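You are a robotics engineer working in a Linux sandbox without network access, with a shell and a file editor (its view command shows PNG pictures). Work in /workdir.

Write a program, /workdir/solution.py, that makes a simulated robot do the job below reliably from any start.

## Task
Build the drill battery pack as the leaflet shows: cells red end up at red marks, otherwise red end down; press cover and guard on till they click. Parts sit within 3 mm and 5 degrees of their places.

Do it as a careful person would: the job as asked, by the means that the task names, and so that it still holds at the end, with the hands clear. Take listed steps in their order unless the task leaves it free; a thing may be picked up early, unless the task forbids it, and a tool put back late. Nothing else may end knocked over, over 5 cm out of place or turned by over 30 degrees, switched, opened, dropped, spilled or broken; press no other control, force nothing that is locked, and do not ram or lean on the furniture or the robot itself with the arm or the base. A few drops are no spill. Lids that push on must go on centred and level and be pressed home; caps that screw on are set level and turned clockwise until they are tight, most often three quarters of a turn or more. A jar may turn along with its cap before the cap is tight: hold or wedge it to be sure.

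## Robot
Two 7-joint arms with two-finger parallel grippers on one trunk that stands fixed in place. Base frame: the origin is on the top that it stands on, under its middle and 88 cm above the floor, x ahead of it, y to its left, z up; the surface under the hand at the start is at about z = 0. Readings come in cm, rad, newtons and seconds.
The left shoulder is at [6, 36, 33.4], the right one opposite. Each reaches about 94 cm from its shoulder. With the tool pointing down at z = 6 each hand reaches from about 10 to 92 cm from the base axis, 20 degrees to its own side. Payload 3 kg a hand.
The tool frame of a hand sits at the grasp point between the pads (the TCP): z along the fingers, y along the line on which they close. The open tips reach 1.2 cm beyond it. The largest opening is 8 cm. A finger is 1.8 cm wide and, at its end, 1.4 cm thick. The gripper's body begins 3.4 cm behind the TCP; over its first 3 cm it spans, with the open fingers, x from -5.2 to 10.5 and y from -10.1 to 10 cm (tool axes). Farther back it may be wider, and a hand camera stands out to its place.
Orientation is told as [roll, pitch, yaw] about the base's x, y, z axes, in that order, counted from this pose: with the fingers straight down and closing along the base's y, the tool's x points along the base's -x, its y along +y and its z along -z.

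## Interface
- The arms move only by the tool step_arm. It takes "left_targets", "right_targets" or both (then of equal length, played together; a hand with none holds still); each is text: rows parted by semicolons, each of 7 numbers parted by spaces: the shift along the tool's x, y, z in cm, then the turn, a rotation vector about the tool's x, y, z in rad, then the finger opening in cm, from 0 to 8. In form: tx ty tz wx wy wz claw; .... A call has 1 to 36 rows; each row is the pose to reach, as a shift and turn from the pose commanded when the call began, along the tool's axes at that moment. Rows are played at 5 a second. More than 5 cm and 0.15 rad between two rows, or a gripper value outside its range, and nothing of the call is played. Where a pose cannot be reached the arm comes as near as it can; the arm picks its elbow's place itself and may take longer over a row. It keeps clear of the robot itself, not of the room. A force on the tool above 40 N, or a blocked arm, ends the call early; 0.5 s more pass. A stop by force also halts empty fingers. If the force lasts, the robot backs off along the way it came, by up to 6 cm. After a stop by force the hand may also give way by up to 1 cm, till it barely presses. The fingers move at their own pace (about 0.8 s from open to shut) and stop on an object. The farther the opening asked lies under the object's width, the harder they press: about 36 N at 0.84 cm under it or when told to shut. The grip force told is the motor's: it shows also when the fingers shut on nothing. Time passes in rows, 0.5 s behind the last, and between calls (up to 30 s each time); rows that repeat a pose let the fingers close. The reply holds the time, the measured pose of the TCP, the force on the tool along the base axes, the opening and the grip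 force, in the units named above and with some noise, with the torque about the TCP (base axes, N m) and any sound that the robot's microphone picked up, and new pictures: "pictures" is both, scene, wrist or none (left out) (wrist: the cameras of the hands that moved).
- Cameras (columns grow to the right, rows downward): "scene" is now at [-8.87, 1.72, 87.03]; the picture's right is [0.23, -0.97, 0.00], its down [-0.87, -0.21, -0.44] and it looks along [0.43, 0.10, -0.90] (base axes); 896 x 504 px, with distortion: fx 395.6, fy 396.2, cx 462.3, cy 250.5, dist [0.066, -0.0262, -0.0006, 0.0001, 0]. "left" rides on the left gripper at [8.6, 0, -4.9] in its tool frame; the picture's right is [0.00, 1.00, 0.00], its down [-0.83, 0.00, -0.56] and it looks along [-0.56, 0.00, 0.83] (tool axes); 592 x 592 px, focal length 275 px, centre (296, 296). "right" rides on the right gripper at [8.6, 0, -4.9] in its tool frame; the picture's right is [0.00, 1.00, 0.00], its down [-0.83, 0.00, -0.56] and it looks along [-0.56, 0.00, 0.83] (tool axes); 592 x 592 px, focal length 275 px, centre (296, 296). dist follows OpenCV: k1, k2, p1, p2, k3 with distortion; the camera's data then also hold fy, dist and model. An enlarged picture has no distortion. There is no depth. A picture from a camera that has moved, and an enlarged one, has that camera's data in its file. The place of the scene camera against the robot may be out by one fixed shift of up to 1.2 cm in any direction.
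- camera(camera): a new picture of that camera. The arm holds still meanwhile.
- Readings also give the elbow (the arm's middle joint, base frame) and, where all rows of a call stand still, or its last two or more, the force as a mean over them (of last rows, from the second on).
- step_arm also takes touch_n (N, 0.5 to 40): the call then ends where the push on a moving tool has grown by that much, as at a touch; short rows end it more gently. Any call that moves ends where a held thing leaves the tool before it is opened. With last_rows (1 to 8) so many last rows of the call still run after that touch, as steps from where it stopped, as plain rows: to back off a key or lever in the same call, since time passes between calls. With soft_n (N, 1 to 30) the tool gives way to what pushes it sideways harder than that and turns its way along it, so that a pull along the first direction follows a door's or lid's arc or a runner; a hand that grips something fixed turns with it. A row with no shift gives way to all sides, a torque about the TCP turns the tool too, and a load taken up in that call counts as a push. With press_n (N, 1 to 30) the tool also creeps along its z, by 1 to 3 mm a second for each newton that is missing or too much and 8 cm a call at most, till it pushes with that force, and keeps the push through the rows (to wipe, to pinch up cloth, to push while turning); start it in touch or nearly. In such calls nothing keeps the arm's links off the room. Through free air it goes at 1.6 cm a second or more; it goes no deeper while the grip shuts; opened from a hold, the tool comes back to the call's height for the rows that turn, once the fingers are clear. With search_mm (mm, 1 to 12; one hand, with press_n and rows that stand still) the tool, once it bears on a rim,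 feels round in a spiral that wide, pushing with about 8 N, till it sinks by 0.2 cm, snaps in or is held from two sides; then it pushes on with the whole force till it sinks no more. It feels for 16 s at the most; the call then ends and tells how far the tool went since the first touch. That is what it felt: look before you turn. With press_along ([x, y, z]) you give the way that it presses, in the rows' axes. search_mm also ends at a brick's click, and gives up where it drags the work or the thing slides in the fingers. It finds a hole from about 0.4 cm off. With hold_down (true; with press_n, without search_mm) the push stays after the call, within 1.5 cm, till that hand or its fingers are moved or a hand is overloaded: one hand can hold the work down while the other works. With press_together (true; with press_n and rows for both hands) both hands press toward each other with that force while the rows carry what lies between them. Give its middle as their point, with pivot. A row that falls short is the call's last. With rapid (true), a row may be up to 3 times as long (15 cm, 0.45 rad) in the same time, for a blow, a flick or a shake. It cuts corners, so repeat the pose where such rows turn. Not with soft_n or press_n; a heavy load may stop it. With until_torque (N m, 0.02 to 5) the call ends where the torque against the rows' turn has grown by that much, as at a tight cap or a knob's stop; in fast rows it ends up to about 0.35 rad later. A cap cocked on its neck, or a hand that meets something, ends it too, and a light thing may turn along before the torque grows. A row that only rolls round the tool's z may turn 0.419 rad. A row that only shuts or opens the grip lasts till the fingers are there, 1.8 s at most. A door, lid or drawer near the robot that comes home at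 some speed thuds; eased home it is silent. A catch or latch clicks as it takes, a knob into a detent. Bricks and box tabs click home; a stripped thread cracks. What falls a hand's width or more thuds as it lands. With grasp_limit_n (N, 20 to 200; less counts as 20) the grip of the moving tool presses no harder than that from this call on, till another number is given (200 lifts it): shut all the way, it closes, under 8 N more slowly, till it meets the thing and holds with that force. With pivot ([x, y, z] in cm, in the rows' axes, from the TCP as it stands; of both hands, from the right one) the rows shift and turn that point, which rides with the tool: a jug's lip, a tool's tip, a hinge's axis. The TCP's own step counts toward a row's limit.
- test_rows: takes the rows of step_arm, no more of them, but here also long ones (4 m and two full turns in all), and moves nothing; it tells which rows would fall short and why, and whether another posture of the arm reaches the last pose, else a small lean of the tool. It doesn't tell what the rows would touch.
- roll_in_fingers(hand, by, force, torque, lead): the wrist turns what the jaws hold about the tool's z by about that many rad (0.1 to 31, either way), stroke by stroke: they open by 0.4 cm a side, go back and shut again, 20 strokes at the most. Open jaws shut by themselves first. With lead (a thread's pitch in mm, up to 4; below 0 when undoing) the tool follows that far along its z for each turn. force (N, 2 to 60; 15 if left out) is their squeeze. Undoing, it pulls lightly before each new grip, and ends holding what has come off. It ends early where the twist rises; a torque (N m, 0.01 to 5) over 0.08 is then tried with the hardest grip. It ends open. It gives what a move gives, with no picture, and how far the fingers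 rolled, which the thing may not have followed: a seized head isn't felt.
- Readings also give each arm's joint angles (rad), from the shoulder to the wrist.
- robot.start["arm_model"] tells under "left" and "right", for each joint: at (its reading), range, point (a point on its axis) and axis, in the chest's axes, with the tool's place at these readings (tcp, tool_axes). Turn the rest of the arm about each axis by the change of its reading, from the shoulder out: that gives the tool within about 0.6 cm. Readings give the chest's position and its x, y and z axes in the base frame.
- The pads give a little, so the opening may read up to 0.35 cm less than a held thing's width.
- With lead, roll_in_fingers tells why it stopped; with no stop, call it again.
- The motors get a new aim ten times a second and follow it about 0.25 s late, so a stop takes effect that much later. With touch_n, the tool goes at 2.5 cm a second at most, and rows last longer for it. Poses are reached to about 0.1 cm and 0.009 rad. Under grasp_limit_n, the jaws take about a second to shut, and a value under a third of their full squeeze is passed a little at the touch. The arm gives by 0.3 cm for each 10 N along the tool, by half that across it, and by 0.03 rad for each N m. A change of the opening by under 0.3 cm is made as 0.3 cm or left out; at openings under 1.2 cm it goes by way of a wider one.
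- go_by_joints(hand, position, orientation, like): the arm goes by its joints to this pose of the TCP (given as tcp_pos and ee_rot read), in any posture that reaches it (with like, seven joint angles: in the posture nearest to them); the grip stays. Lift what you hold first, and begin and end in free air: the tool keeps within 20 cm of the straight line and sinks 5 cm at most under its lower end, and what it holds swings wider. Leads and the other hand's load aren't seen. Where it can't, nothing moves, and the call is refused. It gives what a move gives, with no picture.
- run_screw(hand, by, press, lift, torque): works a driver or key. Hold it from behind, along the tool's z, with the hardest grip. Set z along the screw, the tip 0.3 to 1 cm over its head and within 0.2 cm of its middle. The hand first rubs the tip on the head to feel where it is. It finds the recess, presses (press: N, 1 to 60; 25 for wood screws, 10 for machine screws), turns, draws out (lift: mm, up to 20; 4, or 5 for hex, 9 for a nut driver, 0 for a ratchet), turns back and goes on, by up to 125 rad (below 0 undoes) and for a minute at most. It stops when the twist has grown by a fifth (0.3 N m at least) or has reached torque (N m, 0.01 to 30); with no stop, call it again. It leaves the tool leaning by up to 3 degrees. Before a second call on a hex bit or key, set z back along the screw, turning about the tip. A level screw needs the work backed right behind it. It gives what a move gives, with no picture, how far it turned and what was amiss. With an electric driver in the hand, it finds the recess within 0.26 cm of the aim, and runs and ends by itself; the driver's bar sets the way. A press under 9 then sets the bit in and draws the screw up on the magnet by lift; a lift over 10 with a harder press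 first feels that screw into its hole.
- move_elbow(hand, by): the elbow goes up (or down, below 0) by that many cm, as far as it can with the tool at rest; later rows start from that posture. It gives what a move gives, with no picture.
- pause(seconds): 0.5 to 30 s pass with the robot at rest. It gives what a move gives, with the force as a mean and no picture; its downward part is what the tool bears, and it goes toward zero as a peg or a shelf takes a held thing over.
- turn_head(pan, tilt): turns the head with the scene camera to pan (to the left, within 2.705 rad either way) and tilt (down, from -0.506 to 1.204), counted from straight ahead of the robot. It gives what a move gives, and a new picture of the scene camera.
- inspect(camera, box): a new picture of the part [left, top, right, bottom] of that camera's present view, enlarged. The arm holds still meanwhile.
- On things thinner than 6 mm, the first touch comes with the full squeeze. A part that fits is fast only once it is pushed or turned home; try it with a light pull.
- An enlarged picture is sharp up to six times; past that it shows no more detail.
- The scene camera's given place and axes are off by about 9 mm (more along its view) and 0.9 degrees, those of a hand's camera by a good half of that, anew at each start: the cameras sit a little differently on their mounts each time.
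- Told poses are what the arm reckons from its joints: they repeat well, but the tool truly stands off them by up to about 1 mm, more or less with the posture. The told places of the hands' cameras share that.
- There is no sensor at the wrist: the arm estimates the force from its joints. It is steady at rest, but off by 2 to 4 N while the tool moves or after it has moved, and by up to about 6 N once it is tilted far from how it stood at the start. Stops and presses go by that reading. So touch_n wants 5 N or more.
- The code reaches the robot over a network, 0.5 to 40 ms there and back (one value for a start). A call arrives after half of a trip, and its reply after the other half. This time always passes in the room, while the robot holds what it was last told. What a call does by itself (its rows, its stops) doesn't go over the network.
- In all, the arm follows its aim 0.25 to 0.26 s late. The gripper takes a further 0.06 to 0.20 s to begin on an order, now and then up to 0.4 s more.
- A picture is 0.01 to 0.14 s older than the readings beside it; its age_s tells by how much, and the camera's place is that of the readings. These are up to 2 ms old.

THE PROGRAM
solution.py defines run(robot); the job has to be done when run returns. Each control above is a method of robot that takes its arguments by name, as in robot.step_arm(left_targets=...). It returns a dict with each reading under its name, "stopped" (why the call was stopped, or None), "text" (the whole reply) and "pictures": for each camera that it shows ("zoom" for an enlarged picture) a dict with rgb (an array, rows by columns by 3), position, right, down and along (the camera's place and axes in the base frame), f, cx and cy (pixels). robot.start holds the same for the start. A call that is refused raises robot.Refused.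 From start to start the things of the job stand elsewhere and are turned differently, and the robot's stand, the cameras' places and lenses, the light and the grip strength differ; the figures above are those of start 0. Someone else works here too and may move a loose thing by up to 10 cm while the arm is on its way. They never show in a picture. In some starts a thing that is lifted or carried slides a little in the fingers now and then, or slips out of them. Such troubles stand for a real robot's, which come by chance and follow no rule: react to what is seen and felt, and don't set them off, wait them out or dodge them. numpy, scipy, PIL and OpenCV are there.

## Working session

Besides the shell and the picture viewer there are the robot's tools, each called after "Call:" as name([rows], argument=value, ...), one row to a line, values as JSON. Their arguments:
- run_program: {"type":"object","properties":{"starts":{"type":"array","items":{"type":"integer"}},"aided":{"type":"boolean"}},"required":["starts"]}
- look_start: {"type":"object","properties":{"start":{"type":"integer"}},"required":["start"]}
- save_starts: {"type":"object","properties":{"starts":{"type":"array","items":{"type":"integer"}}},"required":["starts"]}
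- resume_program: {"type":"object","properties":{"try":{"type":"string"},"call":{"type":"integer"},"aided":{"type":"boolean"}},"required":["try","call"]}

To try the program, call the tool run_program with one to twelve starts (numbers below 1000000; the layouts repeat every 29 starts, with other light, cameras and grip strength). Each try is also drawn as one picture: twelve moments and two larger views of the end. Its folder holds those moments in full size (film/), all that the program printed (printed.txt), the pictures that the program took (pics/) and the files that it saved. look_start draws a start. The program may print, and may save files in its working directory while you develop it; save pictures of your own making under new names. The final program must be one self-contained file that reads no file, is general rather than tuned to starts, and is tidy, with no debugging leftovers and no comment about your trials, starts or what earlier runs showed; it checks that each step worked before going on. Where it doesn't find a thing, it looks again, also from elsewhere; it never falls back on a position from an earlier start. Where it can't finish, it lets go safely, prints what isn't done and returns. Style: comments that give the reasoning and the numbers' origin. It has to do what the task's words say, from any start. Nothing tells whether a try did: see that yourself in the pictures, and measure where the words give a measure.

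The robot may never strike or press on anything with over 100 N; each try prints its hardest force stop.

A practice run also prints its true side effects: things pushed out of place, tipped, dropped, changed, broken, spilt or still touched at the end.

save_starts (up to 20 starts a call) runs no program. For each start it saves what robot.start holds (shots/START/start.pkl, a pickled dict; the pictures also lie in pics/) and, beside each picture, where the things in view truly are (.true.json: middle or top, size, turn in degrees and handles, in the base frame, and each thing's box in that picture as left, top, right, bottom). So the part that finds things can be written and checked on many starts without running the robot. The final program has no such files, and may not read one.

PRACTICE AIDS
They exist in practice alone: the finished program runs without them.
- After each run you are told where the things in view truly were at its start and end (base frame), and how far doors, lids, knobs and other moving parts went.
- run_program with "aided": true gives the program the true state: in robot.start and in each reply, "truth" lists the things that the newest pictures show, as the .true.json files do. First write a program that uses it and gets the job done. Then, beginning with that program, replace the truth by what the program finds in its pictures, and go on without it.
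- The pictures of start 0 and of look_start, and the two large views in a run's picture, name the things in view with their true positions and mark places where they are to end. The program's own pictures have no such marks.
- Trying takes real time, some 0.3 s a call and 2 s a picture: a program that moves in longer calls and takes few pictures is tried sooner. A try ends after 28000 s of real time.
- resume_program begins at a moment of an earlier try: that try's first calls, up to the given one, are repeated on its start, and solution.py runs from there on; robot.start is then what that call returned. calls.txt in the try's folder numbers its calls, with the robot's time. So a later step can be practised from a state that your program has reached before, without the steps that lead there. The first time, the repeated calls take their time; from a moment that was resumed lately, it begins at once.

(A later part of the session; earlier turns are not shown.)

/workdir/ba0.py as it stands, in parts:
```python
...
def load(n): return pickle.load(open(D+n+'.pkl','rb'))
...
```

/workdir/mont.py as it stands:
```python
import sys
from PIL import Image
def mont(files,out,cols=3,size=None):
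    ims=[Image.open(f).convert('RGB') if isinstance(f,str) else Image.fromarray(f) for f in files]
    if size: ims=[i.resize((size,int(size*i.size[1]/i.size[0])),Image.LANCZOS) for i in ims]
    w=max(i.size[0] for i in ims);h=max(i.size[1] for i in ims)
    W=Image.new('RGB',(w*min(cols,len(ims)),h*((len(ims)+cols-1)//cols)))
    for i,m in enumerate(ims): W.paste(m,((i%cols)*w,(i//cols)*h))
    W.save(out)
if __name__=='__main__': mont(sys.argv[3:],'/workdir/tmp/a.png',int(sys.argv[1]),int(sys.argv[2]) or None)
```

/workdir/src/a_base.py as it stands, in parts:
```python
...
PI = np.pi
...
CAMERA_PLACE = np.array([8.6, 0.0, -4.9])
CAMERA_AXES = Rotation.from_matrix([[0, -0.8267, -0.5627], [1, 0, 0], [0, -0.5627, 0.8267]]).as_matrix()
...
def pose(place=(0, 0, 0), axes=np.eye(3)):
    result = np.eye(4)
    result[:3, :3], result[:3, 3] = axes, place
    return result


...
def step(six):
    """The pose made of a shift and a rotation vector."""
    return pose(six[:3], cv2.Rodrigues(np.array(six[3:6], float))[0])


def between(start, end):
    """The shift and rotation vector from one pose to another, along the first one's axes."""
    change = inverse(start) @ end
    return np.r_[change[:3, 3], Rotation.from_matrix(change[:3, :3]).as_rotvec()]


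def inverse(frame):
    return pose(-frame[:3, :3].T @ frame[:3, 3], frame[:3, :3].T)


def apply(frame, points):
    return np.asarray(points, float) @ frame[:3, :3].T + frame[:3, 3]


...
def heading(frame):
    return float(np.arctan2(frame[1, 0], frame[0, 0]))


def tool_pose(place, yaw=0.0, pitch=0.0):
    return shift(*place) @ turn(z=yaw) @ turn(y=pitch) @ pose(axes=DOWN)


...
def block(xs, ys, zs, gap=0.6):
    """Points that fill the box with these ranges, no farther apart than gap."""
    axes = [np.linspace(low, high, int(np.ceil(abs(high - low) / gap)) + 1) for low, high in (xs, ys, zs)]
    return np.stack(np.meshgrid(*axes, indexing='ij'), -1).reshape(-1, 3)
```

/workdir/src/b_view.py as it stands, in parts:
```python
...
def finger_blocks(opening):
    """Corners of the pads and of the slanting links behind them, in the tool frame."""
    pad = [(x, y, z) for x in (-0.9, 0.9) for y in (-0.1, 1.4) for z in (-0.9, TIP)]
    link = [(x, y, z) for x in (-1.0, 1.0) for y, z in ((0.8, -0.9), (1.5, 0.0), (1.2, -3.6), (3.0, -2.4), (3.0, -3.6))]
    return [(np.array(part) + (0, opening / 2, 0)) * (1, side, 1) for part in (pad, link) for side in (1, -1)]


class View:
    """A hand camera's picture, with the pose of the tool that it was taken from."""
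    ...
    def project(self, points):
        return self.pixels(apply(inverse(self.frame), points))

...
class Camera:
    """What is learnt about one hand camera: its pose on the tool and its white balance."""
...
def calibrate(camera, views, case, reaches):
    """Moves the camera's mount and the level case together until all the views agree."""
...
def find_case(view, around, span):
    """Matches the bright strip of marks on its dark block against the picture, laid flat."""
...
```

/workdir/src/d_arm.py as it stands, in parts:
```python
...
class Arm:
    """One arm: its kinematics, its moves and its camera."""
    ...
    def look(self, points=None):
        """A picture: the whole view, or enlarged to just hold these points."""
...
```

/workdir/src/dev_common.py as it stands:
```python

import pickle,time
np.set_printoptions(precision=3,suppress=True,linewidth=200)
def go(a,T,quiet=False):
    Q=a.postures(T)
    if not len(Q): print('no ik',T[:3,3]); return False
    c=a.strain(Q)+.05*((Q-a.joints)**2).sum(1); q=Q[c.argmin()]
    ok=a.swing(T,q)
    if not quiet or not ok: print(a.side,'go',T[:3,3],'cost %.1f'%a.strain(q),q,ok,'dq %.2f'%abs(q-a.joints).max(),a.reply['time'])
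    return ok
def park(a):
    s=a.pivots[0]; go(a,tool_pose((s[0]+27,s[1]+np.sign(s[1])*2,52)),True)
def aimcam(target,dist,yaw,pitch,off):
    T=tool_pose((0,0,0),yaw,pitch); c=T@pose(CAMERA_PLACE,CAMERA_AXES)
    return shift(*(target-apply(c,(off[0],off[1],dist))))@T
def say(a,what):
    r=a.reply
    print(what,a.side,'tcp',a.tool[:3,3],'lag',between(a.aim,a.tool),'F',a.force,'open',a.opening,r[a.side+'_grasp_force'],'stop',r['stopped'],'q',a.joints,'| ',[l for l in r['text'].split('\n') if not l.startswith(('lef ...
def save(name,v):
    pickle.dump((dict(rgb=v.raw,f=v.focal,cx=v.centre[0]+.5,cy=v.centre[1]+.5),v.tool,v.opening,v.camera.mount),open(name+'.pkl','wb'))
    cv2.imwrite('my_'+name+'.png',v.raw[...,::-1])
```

View /workdir/tmp/a.png

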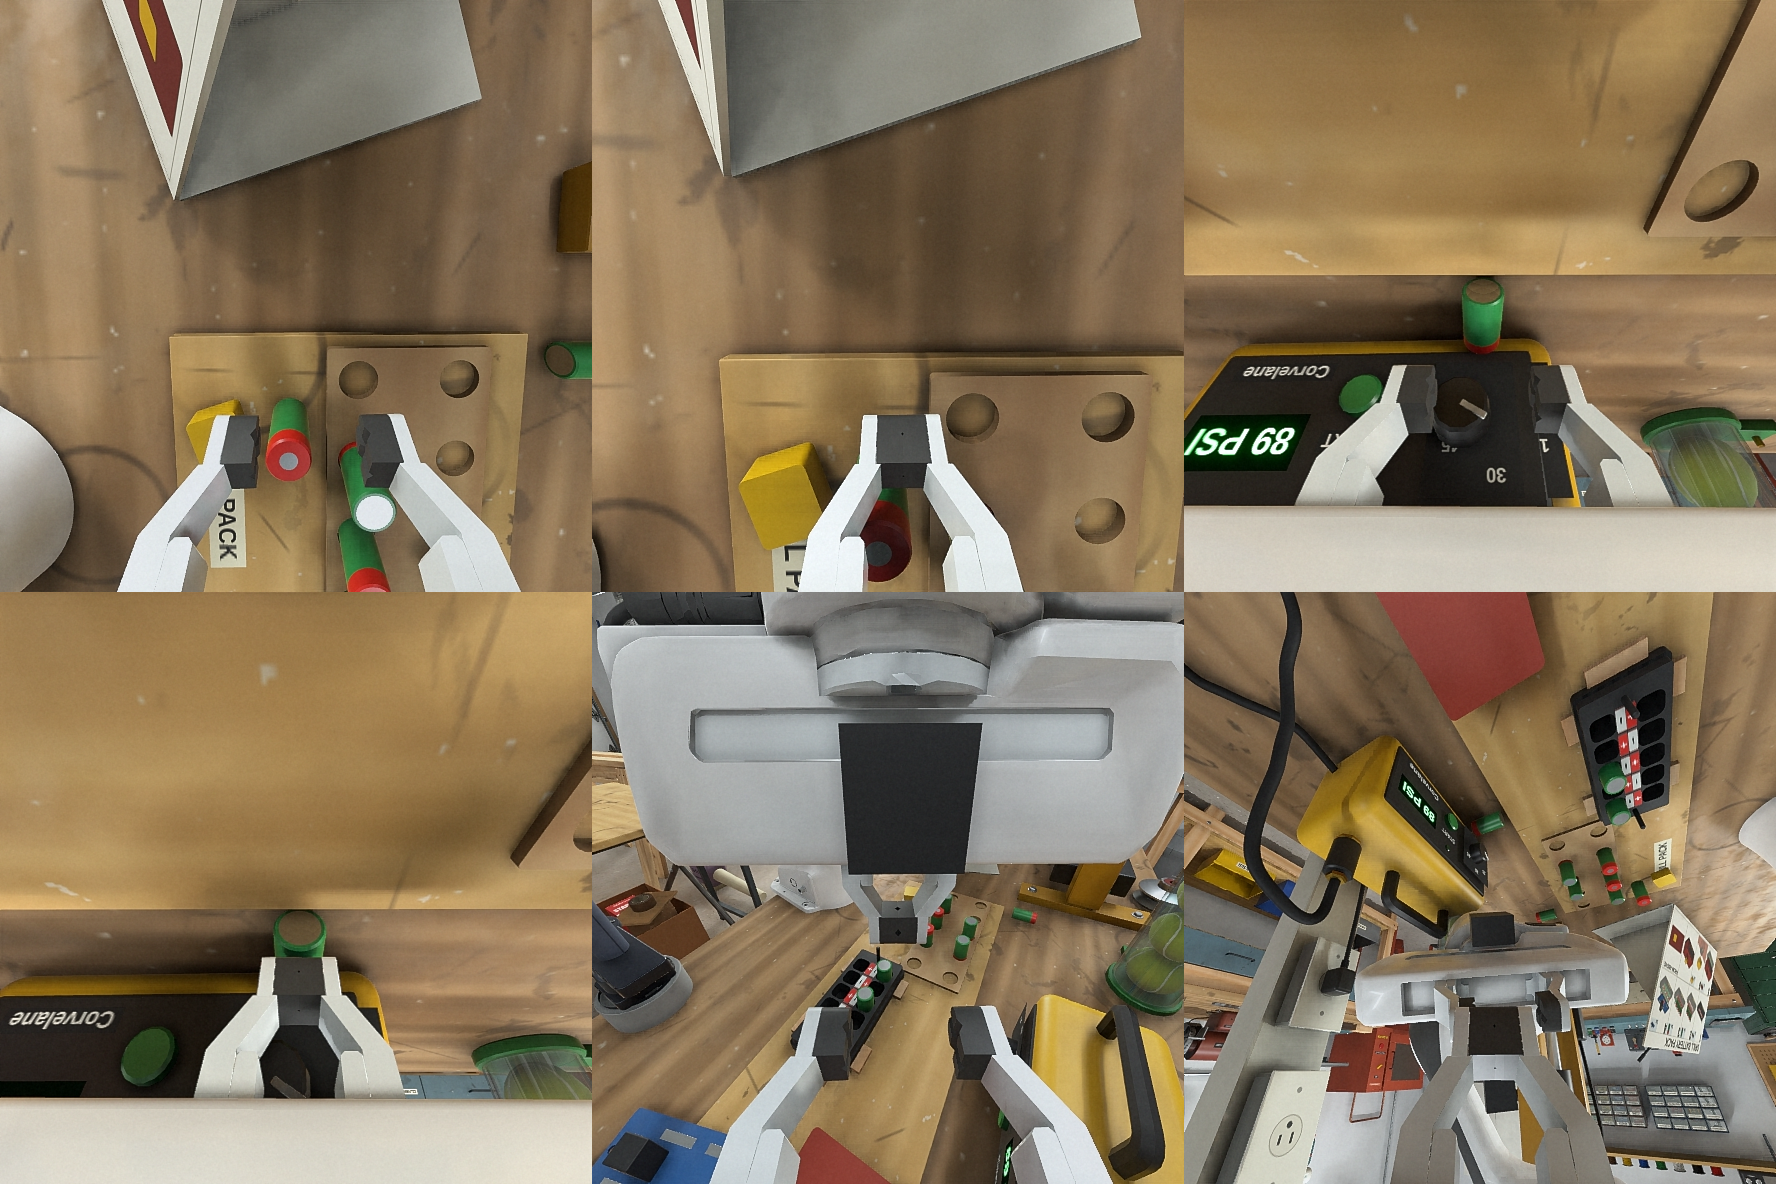

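```bash
cd /workdir
python3 - <<'EOF'
import pickle,sys
exec(open('/workdir/src/a_base.py').read()+open('/workdir/src/b_view.py').read()+open('/workdir/src/d_arm.py').read())
# overlay the hand model on the picture of the other hand
pic,tool,op,mount=pickle.load(open('/workdir/runs/012_start2/h3_k.pkl','rb'))
_,gt,gop,_=pickle.load(open('/workdir/runs/012_start2/h3_g.pkl','rb'))
cam=Camera(); cam.mount=mount; v=View(pic,tool,op,cam)
im=cv2.resize(pic['rgb'],None,fx=2,fy=2)
def box(xs,ys,zs,col):
    P=block(xs,ys,zs,100); u=v.project(apply(gt,P))*2+.5
    for i in range(len(P)):
        for j in range(i):
            if (abs(P[i]-P[j])>1e-6).sum()==1: cv2.line(im,tuple(np.int32(u[i])),tuple(np.int32(u[j])),col,1)
box((-5.2,-2),(-1.7,1.7),(-7,-3.4),(255,0,0)); box((-2,2),(-10.1,10.1),(-9,-3.5),(0,255,0)); box((-.9,.9),(-1.4,1.4),(-.9,1.2),(255,255,0))
for c in finger_blocks(op):
    cv2.polylines(im,[cv2.convexHull(np.int32(v.project(apply(tool,c))*2))],True,(0,255,255))
cv2.imwrite('/workdir/tmp/a.png',im[...,::-1])
# corners of the black face in giver frame, assuming x=-5.2
F=inverse(gt)@v.frame
for u in [(247,132),(390,132),(256,282),(373,282)]:
    d=F[:3,:3]@np.r_[(np.array(u)-v.centre)/v.focal,1]; t=(-5.2-F[0,3])/d[0]; print((F[:3,3]+t*d).round(2))
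EOF
```

```text
[-5.2  -1.55 -7.99]
[-5.2   1.61 -7.99]
[-5.2  -1.57 -4.43]
[-5.2   1.65 -4.41]
```

View /workdir/tmp/a.png

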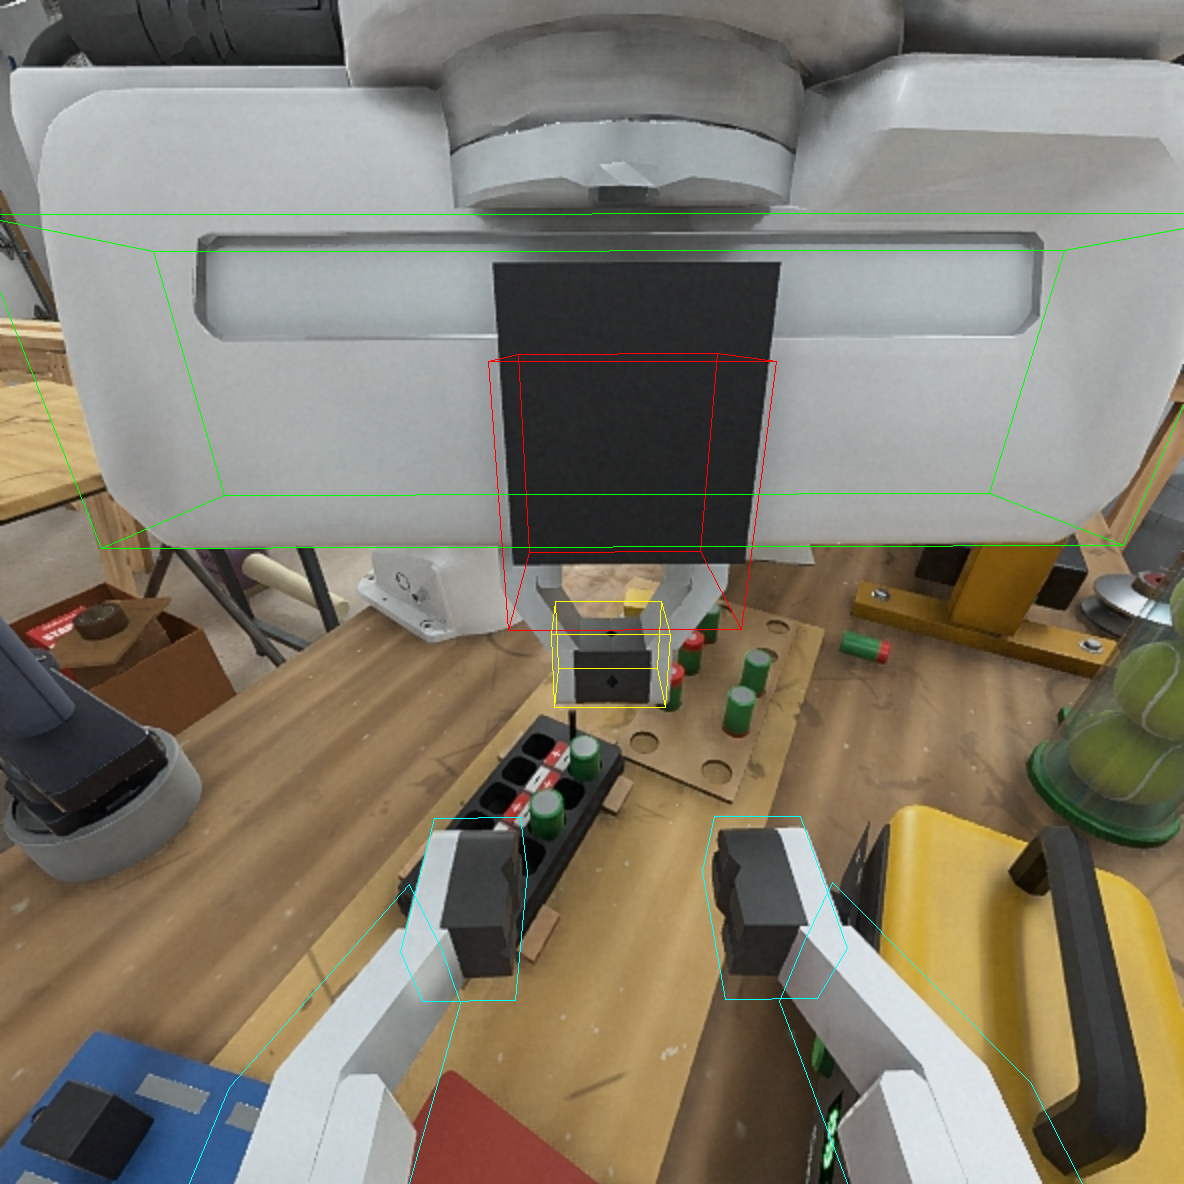

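```bash
cd /workdir && python3 - <<'EOF'
import pickle,sys
exec(open('/workdir/src/a_base.py').read()+open('/workdir/src/b_view.py').read()+open('/workdir/src/d_arm.py').read())
from mont import mont
out=[]
for run,a,b,crop in (('011_start2','ho_r','ho_l',(150,40,450,340)),('012_start2','h2_k','h2_g',None),('012_start2','h1_g','h1_k',(160,280,460,580)),('011_start2','ho_r2','ho_l',(100,0,500,400))):
    pic,tool,op,mount=pickle.load(open(f'/workdir/runs/{run}/{a}.pkl','rb'))
    _,gt,gop,_=pickle.load(open(f'/workdir/runs/{run}/{b}.pkl','rb'))
    cam=Camera(); cam.mount=pose(CAMERA_PLACE,CAMERA_AXES)@step([-0.493,-1.099,-0.191,-0.008,0.004,0.003]); v=View(pic,tool,op,cam)
    k=4; im=cv2.resize(pic['rgb'],None,fx=k,fy=k,interpolation=cv2.INTER_CUBIC)
    def box(F,xs,ys,zs,col):
        P=block(xs,ys,zs,100); u=(v.project(apply(gt@F,P))+.5)*k
        for i in range(len(P)):
            for j in range(i):
                if (abs(P[i]-P[j])>1e-6).sum()==1: cv2.line(im,tuple(np.int32(u[i])),tuple(np.int32(u[j])),col,1)
    box(np.eye(4),(-5.2,-2),(-1.6,1.6),(-8,-4.4),(255,0,0)); box(np.eye(4),(-1.9,1.9),(-10.1,10.1),(-3.7,-3.7),(0,255,0))
    box(pose(CAMERA_PLACE,CAMERA_AXES),(-1.2,1.2),(-1.2,1.2),(-2.2,-.2),(0,255,255))
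    print(a,(inverse(gt)@v.frame)[:3,3].round(1))
    if crop: im=im[crop[1]*k:crop[3]*k,crop[0]*k:crop[2]*k]
    out.append(im)
mont(out,'/workdir/tmp/a.png',2,800)
EOF
```

```text
ho_r [ 9.6  0.4 11.7]
h2_k [-12.3  -2.2  10. ]
h1_g [-7.2 -2.5 15.7]
ho_r2 [9.6 0.5 7.7]
```

View /workdir/tmp/a.png

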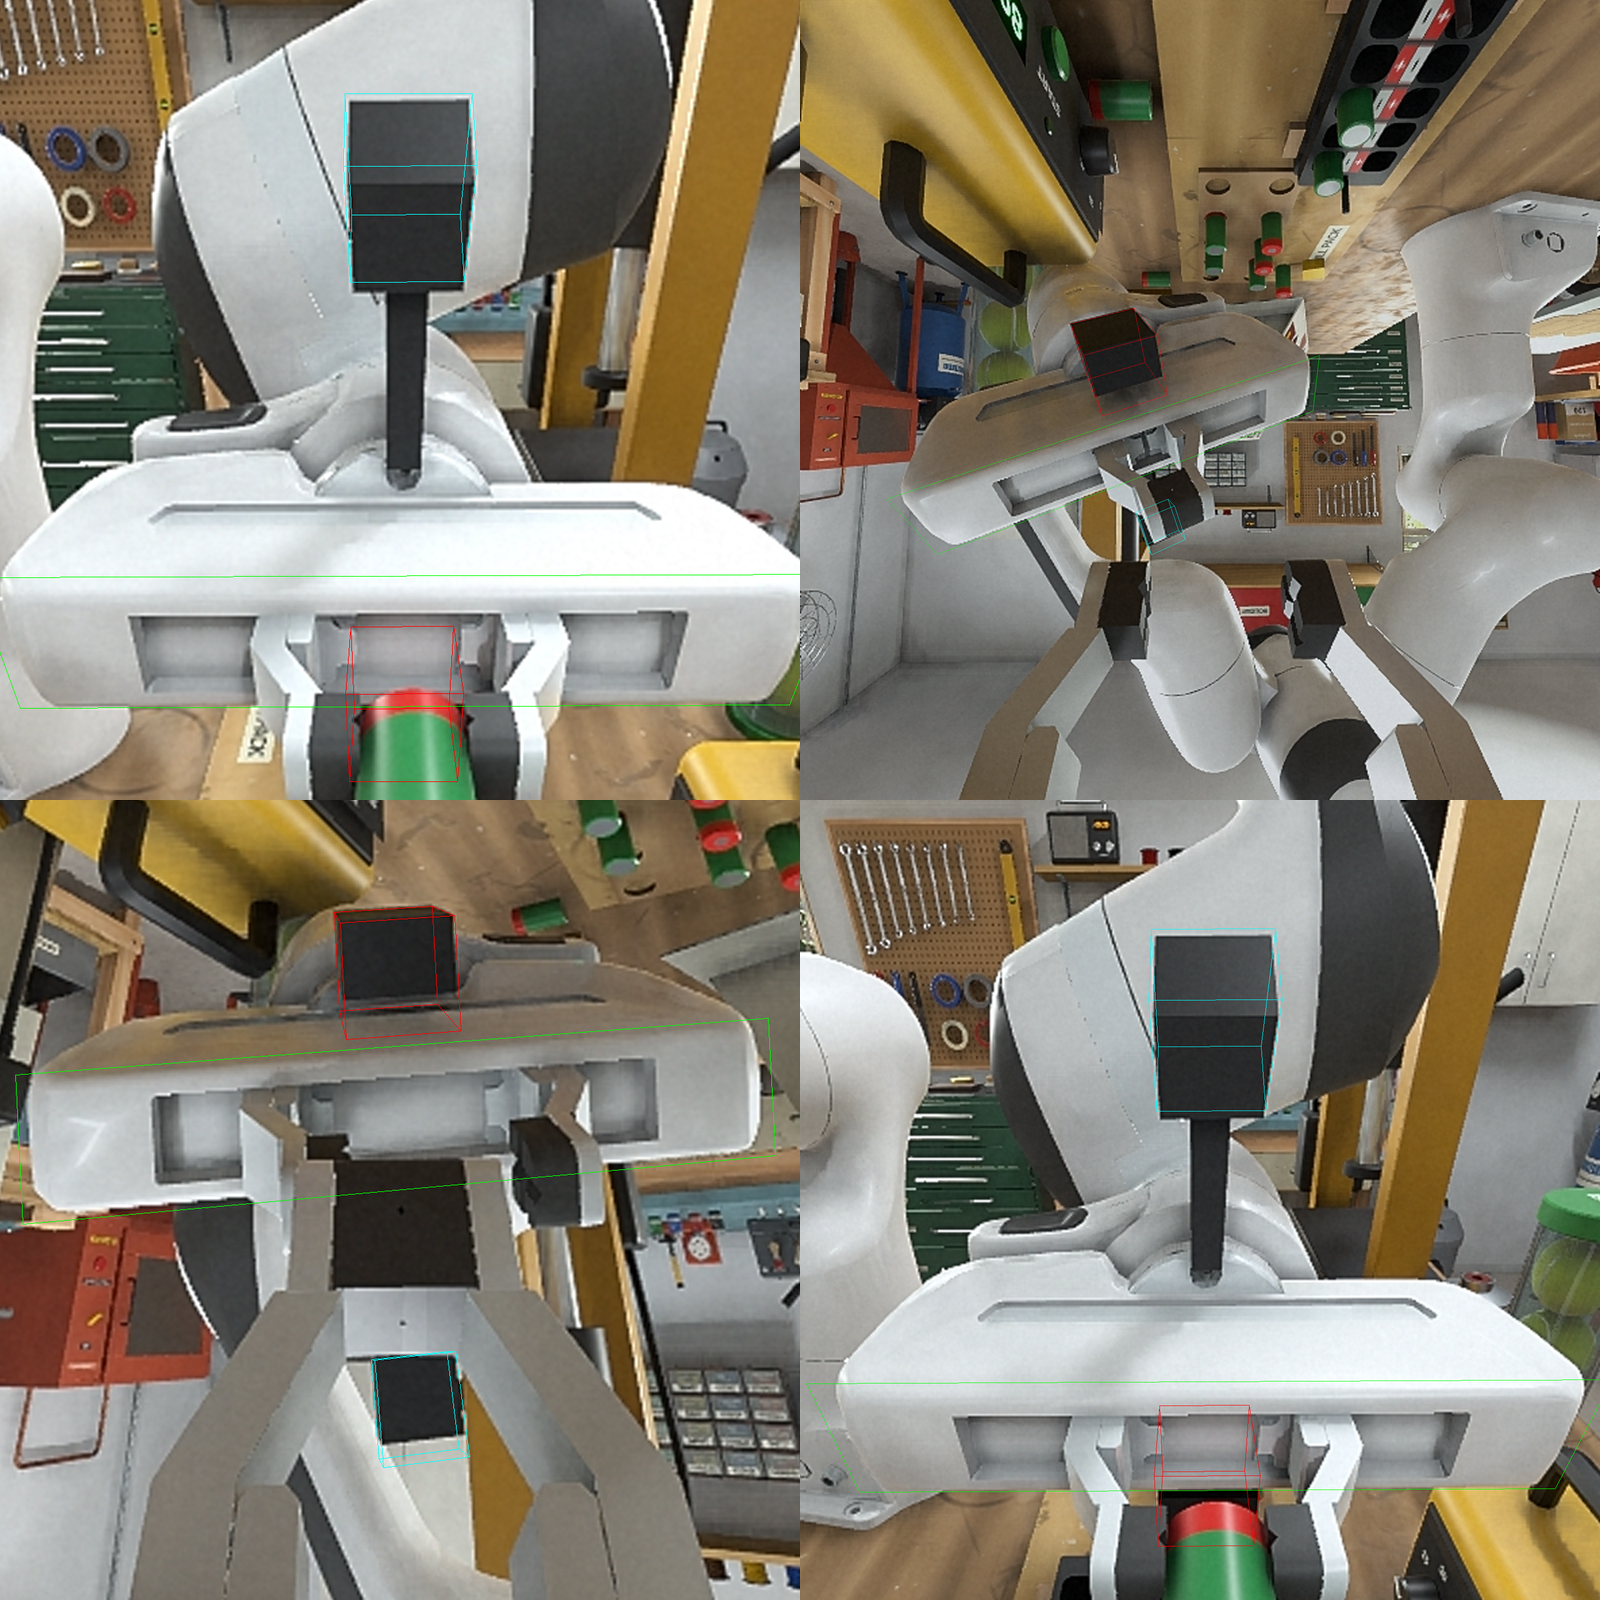

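```bash
cd /workdir
cat > src/dev_survey.py <<'EOF'
def run(robot):
    L,R=Arm(robot,'left'),Arm(robot,'right')
    first={}
    for a in (L,R):
        p=robot.start['pictures'][a.side]
        axes = Rotation.from_matrix(np.array([p['right'], p['down'], p['along']]).T).as_matrix()
        first[a.side]=View(p,pose(a.tool[:3,3],axes@CAMERA_AXES.T),8,a.camera)
    go(L,tool_pose((32,50,48)))
    go(R,tool_pose((36,2,30),0,.3))
    v=R.look(); case=find_case(v,(30,2),32); print(case[:3,3],heading(case))
    out={}
    for a,s in((R,1),(L,-1)):
        cx,cy=case[:2,3]; views=[]
        if a is L:
            go(R,tool_pose((38,-25,32),PI/2))
            go(L,tool_pose((cx+9,cy+28,36),0,.4)); views.append(L.look())
            go(L,tool_pose((cx+10,cy+6,28),0,.4)); v=L.look(); case=find_case(v,case[:2,3],12)
        cal=[v]
        case,sh=calibrate(a.camera,cal,case,(.5,.3,.15))
        close=[aimcam(case[:3,3],19,y,p,o) for y,p,o in[(0,.6,(7,-2)),(PI/2,0,(4,-3)),(PI,.0,(0,-3))]] if a is R else [tool_pose((cx+9,cy-5,17),0,.5),tool_pose((cx+6,cy-6,20),-PI/2),tool_pose((cx+7,cy-3,20),-PI)]
        for T in close:
            if go(a,T): cal.append(a.look(apply(case,block((-9,9),(-5,5),(0,0),20))))
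            case,sh=calibrate(a.camera,cal,case,(.6,.3,.15,.1)); print('  ',round(sh,2),case[:3,3],'%.4f'%heading(case),between(pose(CAMERA_PLACE,CAMERA_AXES),a.camera.mount))
        cx,cy=case[:2,3]
        plan=[(13,13,30,PI,.1),(11.5,-5,30,PI,0),(10,-24,30,PI,0)] if a is R else [(13,24,34,-PI,.1),(10,34,38,-PI*.7,.2)]
        for x,y,z,yaw,pitch in plan:
            if go(a,tool_pose((cx+x,cy+y,z),yaw,pitch)): views.append(a.look())
        pack=lambda vs:[(dict(rgb=v.raw,f=v.focal,cx=v.centre[0]+.5,cy=v.centre[1]+.5),v.tool,v.opening) for v in vs]
        out[a.side]=dict(case=case,mount=a.camera.mount,cal=pack(cal),views=pack(views),first=pack([first[a.side]]))
    pickle.dump(out,open('survey.pkl','wb'))
    open('short.txt','w').write('')
EOF
cat src/a_base.py src/b_view.py src/d_arm.py src/dev_common.py src/dev_survey.py > solution.py
```

```text
(no output)
```

Call:
run_program(starts=[26,8])

```text
start 26: the program ran to its end; ended at 32 s after 30 calls; force stops 0; side effects: none; picture: runs/013_start26/film.png
truly, at the start (base frame, cm): pack cell middle [32.3, 44.8, 3.1], turned -90.0 degrees; pack cell middle [32.3, 39.6, 3.1], turned 90.0 degrees; pack cell middle [32.3, 34.4, 3.1], turned -90.0 degrees; pack cell middle [32.3, 29.2, 3.1], turned -90.0 degrees; pack cell middle [32.3, 24.0, 3.1], turned 90.0 degrees; pack cell middle [42.9, 45.3, 3.1], turned -131.0 degrees; pack cell middle [44.4, 35.6, 2.2], turned -136.0 degrees; pack cell middle [38.5, 34.4, 3.1], turned 90.0 degrees; pack cell middle [38.5, 29.2, 3.1], turned 90.0 degrees; pack cell middle [45.3, 15.3, 1.1], turned -86.0 degrees; link plate middle [21.9, -6.7, 3.2], turned -153.0 degrees; pack cover middle [37.4, -17.1, 4.5], turned 101.0 degrees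; contact guard middle [23.5, 26.4, 1.7], turned 68.0 degrees; tire inflator plug middle [69.7, 15.0, 20.0], turned -90.0 degrees; tire inflator air chuck middle [54.0, 2.0, 14.3], turned -90.0 degrees; tire inflator middle [53.8, 10.0, 8.2], turned -90.0 degrees
truly, at the end (base frame, cm): pack cell middle [32.3, 44.8, 3.1], turned -90.0 degrees; pack cell middle [32.3, 39.6, 3.1], turned 90.0 degrees; pack cell middle [32.3, 34.4, 3.1], turned -90.0 degrees; pack cell middle [32.3, 29.2, 3.1], turned -90.0 degrees; pack cell middle [32.3, 24.0, 3.1], turned 90.0 degrees; pack cell middle [42.9, 45.3, 3.1], turned -131.0 degrees; pack cell middle [44.4, 35.6, 2.2], turned -136.0 degrees; pack cell middle [38.5, 34.4, 3.1], turned 90.0 degrees; pack cell middle [38.5, 29.2, 3.1], turned 90.0 degrees; pack cell middle [45.3, 15.3, 1.1], turned -86.0 degrees; link plate middle [21.9, -6.7, 3.2], turned -153.0 degrees; pack cover middle [37.4, -17.1, 4.5], turned 101.0 degrees; contact guard middle [23.5, 26.4, 1.7], turned 68.0 degrees; arbor press lever middle [59.9, -37.3, 35.0], turned to -0.0 degrees (shut 0.0, open 110.0); ball pressurizer cap middle [65.0, 37.0, 22.8], turned 90.0 degrees; hydraulic press ram middle [57.0, 72.0, 26.8], slid to 0.0 (shut 0.0, open 7.0)
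truly, parts that move: tire inflator start button slides from 0 (shut) to 4 (open) mm: -0 at the start, -0 to -0 on the way, -0 at the end; tire inflator pressure dial turns from 0 (shut) to 120 (open) degrees: 0 at the start, 0 to 0 on the way, 0 at the end; arbor press lever turns from 0 (shut) to 110 (open) degrees: -0 at the start, -0 to -0 on the way, -0 at the end; arbor press ram slides from 0 (shut) to 60 (open) mm: -0 at the start, -0 to -0 on the way, -0 at the end; hydraulic press ram slides from 0 (shut) to 70 (open) mm: 0 at the start, 0 to 0 on the way, 0 at the end
left go [32. 50. 48.] cost 0.0 [-0.483 -0.83  -0.007  2.41  -0.005  1.561 -0.488] True dq 0.00 1.4
right go [36.  2. 30.] cost 0.1 [ 0.55  -0.04   0.271  2.173  0.243  1.225  0.712] True dq 0.10 3.2
[28.45 12.15  3.3 ] -1.5707963267948963
right go [34.696  5.438 13.376] cost 0.0 [0.743 0.395 0.087 2.07  0.438 1.146 0.552] True dq 0.01 5.4
   0.95 [27.791 12.449  3.27 ] -1.5717 [-0.031 -0.317 -0.902  0.005 -0.     0.007]
right go [32.32  12.827 15.776] cost 0.0 [ 1.055  0.274  0.021  2.203 -0.009  0.665 -0.488] True dq 0.03 7.6
   0.73 [27.631 12.59   3.158] -1.5696 [ 0.074 -0.396 -0.727  0.008  0.002  0.005]
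right go [27.931 12.438 15.776] cost 0.0 [ 1.192  0.219 -0.046  2.286  0.017  0.637 -2.008] True dq 0.07 10.5
   0.62 [27.768 12.613  4.048] -1.4891 [-0.641 -0.515 -1.19  -0.026  0.047 -0.061]
right go [40.768 25.613 30.   ] cost 0.0 [ 1.031  0.498  0.059  1.464 -0.128  1.136 -2.008] True dq 0.05 12.8
right go [39.268  7.613 30.   ] cost 0.3 [ 0.472  0.039  0.451  2.111 -0.02   0.995 -2.208] True dq 0.05 14.5
right go [ 37.768 -11.387  30.   ] cost 0.0 [ 0.645 -0.406  0.014  2.58   0.007  0.968 -2.488] True dq 0.01 16.0
right go [ 38. -25.  32.] cost 0.0 [ 0.316 -0.656  0.014  2.716  0.01   1.081 -1.248] True dq 0.01 18.4
left go [36.768 40.613 36.   ] cost 0.0 [-0.167 -0.494  0.043  2.447 -0.032  1.585 -0.128] True dq 0.01 19.7
left go [37.768 18.613 28.   ] cost 0.0 [ 0.438 -0.277 -0.017  2.473  0.161  1.317  0.352] True dq 0.02 21.4
left go [36.768  7.613 17.   ] cost 0.0 [0.536 0.104 0.098 2.369 0.313 1.103 0.432] True dq 0.02 23.2
   0.95 [28.045 13.413  3.297] -1.5678 [ 0.011  0.116  0.281  0.009 -0.003 -0.004]
left go [33.768  6.613 20.   ] cost 0.0 [ 0.773 -0.207  0.043  2.689  0.014  0.659 -0.768] True dq 0.03 25.7
   0.79 [28.06  13.233  3.3  ] -1.5694 [-0.176  0.07   0.264  0.007 -0.003 -0.003]
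left go [34.768  9.613 20.   ] cost 0.0 [ 0.716 -0.248  0.028  2.732  0.011  0.657 -2.408] True dq 0.03 28.7
   0.84 [27.832 12.986  3.489] -1.5677 [-0.369 -0.112  0.03   0.007 -0.005 -0.005]
left go [40.832 36.986 34.   ] cost 0.0 [ 0.045 -0.706 -0.069  2.721 -0.051  1.026 -3.128] True dq 0.04 30.6
left go [37.832 46.986 38.   ] cost 0.0 [-0.317 -0.816  0.038  2.703 -0.105  1.097 -2.448] True dq 0.02 32.2

start 8: the program ran to its end; ended at 34 s after 30 calls; force stops 0; side effects: none; picture: runs/013_start8/film.png
truly, at the start (base frame, cm): pack cell middle [28.9, 46.5, 1.1], turned 1.0 degrees; pack cell middle [32.3, 34.6, 3.1], turned 90.0 degrees; pack cell middle [28.5, 26.4, 3.1], turned 23.0 degrees; pack cell middle [32.3, 24.2, 3.1], turned -90.0 degrees; pack cell middle [32.3, 19.0, 3.1], turned 90.0 degrees; pack cell middle [38.9, 44.2, 2.2], turned -10.0 degrees; pack cell middle [46.6, 36.6, 1.1], turned -90.0 degrees; pack cell middle [38.5, 29.4, 3.1], turned 90.0 degrees; pack cell middle [38.5, 24.2, 3.1], turned 90.0 degrees; pack cell middle [37.4, 13.2, 3.1], turned 35.0 degrees; link plate middle [22.2, -16.4, 3.2], turned 140.0 degrees; pack cover middle [37.4, -14.2, 4.5], turned -90.0 degrees; contact guard middle [27.7, -3.7, 1.7], turned -178.0 degrees; tire inflator plug middle [69.7, 10.0, 20.0], turned -90.0 degrees; hydraulic press ram middle [57.0, 67.0, 26.8], slid to 0.0 (shut 0.0, open 7.0); tire inflator air chuck middle [54.0, -3.0, 14.3], turned -90.0 degrees
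truly, at the end (base frame, cm): pack cell middle [28.9, 46.5, 1.1], turned 1.0 degrees; pack cell middle [32.3, 34.6, 3.1], turned 90.0 degrees; pack cell middle [28.5, 26.4, 3.1], turned 23.0 degrees; pack cell middle [32.3, 24.2, 3.1], turned -90.0 degrees; pack cell middle [32.3, 19.0, 3.1], turned 90.0 degrees; pack cell middle [38.9, 44.2, 2.2], turned -10.0 degrees; pack cell middle [46.6, 36.6, 1.1], turned -90.0 degrees; pack cell middle [38.5, 29.4, 3.1], turned 90.0 degrees; pack cell middle [38.5, 24.2, 3.1], turned 90.0 degrees; pack cell middle [37.4, 13.2, 3.1], turned 35.0 degrees; link plate middle [22.2, -16.4, 3.2], turned 140.0 degrees; pack cover middle [37.4, -14.2, 4.5], turned -90.0 degrees; contact guard middle [27.7, -3.7, 1.7], turned -178.0 degrees; arbor press lever middle [59.9, -42.3, 35.0], turned to -0.0 degrees (shut 0.0, open 110.0); tire inflator hose middle [54.1, -15.4, 6.2]; tire inflator air chuck middle [54.0, -3.0, 14.3], turned -90.0 degrees
truly, parts that move: hydraulic press ram slides from 0 (shut) to 70 (open) mm: 0 at the start, 0 to 0 on the way, 0 at the end; tire inflator pressure dial turns from 0 (shut) to 120 (open) degrees: 0 at the start, 0 to 0 on the way, 0 at the end; tire inflator start button slides from 0 (shut) to 4 (open) mm: -0 at the start, -0 to -0 on the way, -0 at the end; arbor press lever turns from 0 (shut) to 110 (open) degrees: -0 at the start, -0 to -0 on the way, -0 at the end
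left go [32. 50. 48.] cost 0.0 [-0.484 -0.83  -0.006  2.41  -0.005  1.561 -0.488] True dq 0.02 1.4
right go [36.  2. 30.] cost 0.1 [ 0.567 -0.04   0.254  2.174  0.242  1.225  0.712] True dq 0.11 3.5
[27.7   7.95  3.3 ] -1.5707963267948963
right go [34.038  0.823 13.398] cost 0.0 [ 0.795  0.307 -0.017  2.204  0.459  1.129  0.472] True dq 0.02 5.9
   0.94 [27.942  7.874  3.278] -1.5713 [-0.007  0.52   0.38   0.012 -0.001 -0.004]
right go [31.661  8.212 15.798] cost 0.0 [ 1.052  0.17  -0.007  2.359  0.002  0.613 -0.528] True dq 0.04 8.1
   0.96 [27.8    8.011  3.275] -1.5714 [ 0.123  0.387  0.393  0.013 -0.001 -0.004]
right go [27.272  7.823 15.798] cost 0.0 [ 1.012  0.113  0.105  2.441 -0.021  0.588 -2.008] True dq 0.05 11.1
   0.96 [27.796  8.002  3.243] -1.5790 [ 0.172  0.331  0.4    0.013 -0.005  0.003]
right go [40.796 21.002 30.   ] cost 0.0 [ 1.027  0.363  0.018  1.673 -0.106  1.058 -2.048] True dq 0.05 13.2
right go [39.296  3.002 30.   ] cost 0.0 [ 0.7   -0.069  0.162  2.236  0.013  0.973 -2.288] True dq 0.12 15.0
right go [ 37.796 -15.998  30.   ] cost 0.0 [ 0.59  -0.495 -0.028  2.654 -0.016  0.983 -2.568] True dq 0.01 16.5
right go [ 38. -25.  32.] cost 0.0 [ 0.317 -0.655  0.013  2.716  0.009  1.081 -1.248] True dq 0.01 19.0
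left go [36.796 36.002 36.   ] cost 0.0 [-0.021 -0.502  0.019  2.452  0.006  1.591 -0.008] True dq 0.00 20.6
left go [37.796 14.002 28.   ] cost 0.0 [ 0.55  -0.213 -0.034  2.411  0.194  1.3    0.432] True dq 0.01 22.5
left go [36.796  3.002 17.   ] cost 0.0 [ 0.779  0.175 -0.073  2.27   0.366  1.119  0.472] True dq 0.04 24.3
   0.99 [28.174  8.03   3.323] -1.5731 [-0.017 -0.04   0.486  0.004  0.003 -0.004]
left go [33.796  2.002 20.   ] cost 0.0 [ 0.866 -0.107  0.02   2.579  0.003  0.669 -0.688] True dq 0.06 26.7
   0.99 [27.849  8.055  3.349] -1.5740 [ 0.016 -0.38   0.42   0.003  0.002 -0.003]
left go [34.796  5.002 20.   ] cost 0.0 [ 0.775 -0.152  0.049  2.63   0.012  0.663 -2.328] True dq 0.00 29.8
   0.99 [27.845  8.047  3.321] -1.5744 [ 0.003 -0.393  0.45   0.003  0.002 -0.003]
left go [40.845 32.047 34.   ] cost 0.0 [ 0.133 -0.695 -0.013  2.715 -0.024  1.023 -3.008] True dq 0.04 31.8
left go [37.845 42.047 38.   ] cost 0.0 [-0.164 -0.851  0.044  2.717 -0.122  1.14  -2.288] True dq 0.01 33.5
```

```bash
cd /workdir; d=$(ls -d runs/* | tail -1); echo $d; python3 mont.py 5 390 $(ls $d/pics/*.png | grep -v scene)
```

```text
runs/013_start8
```

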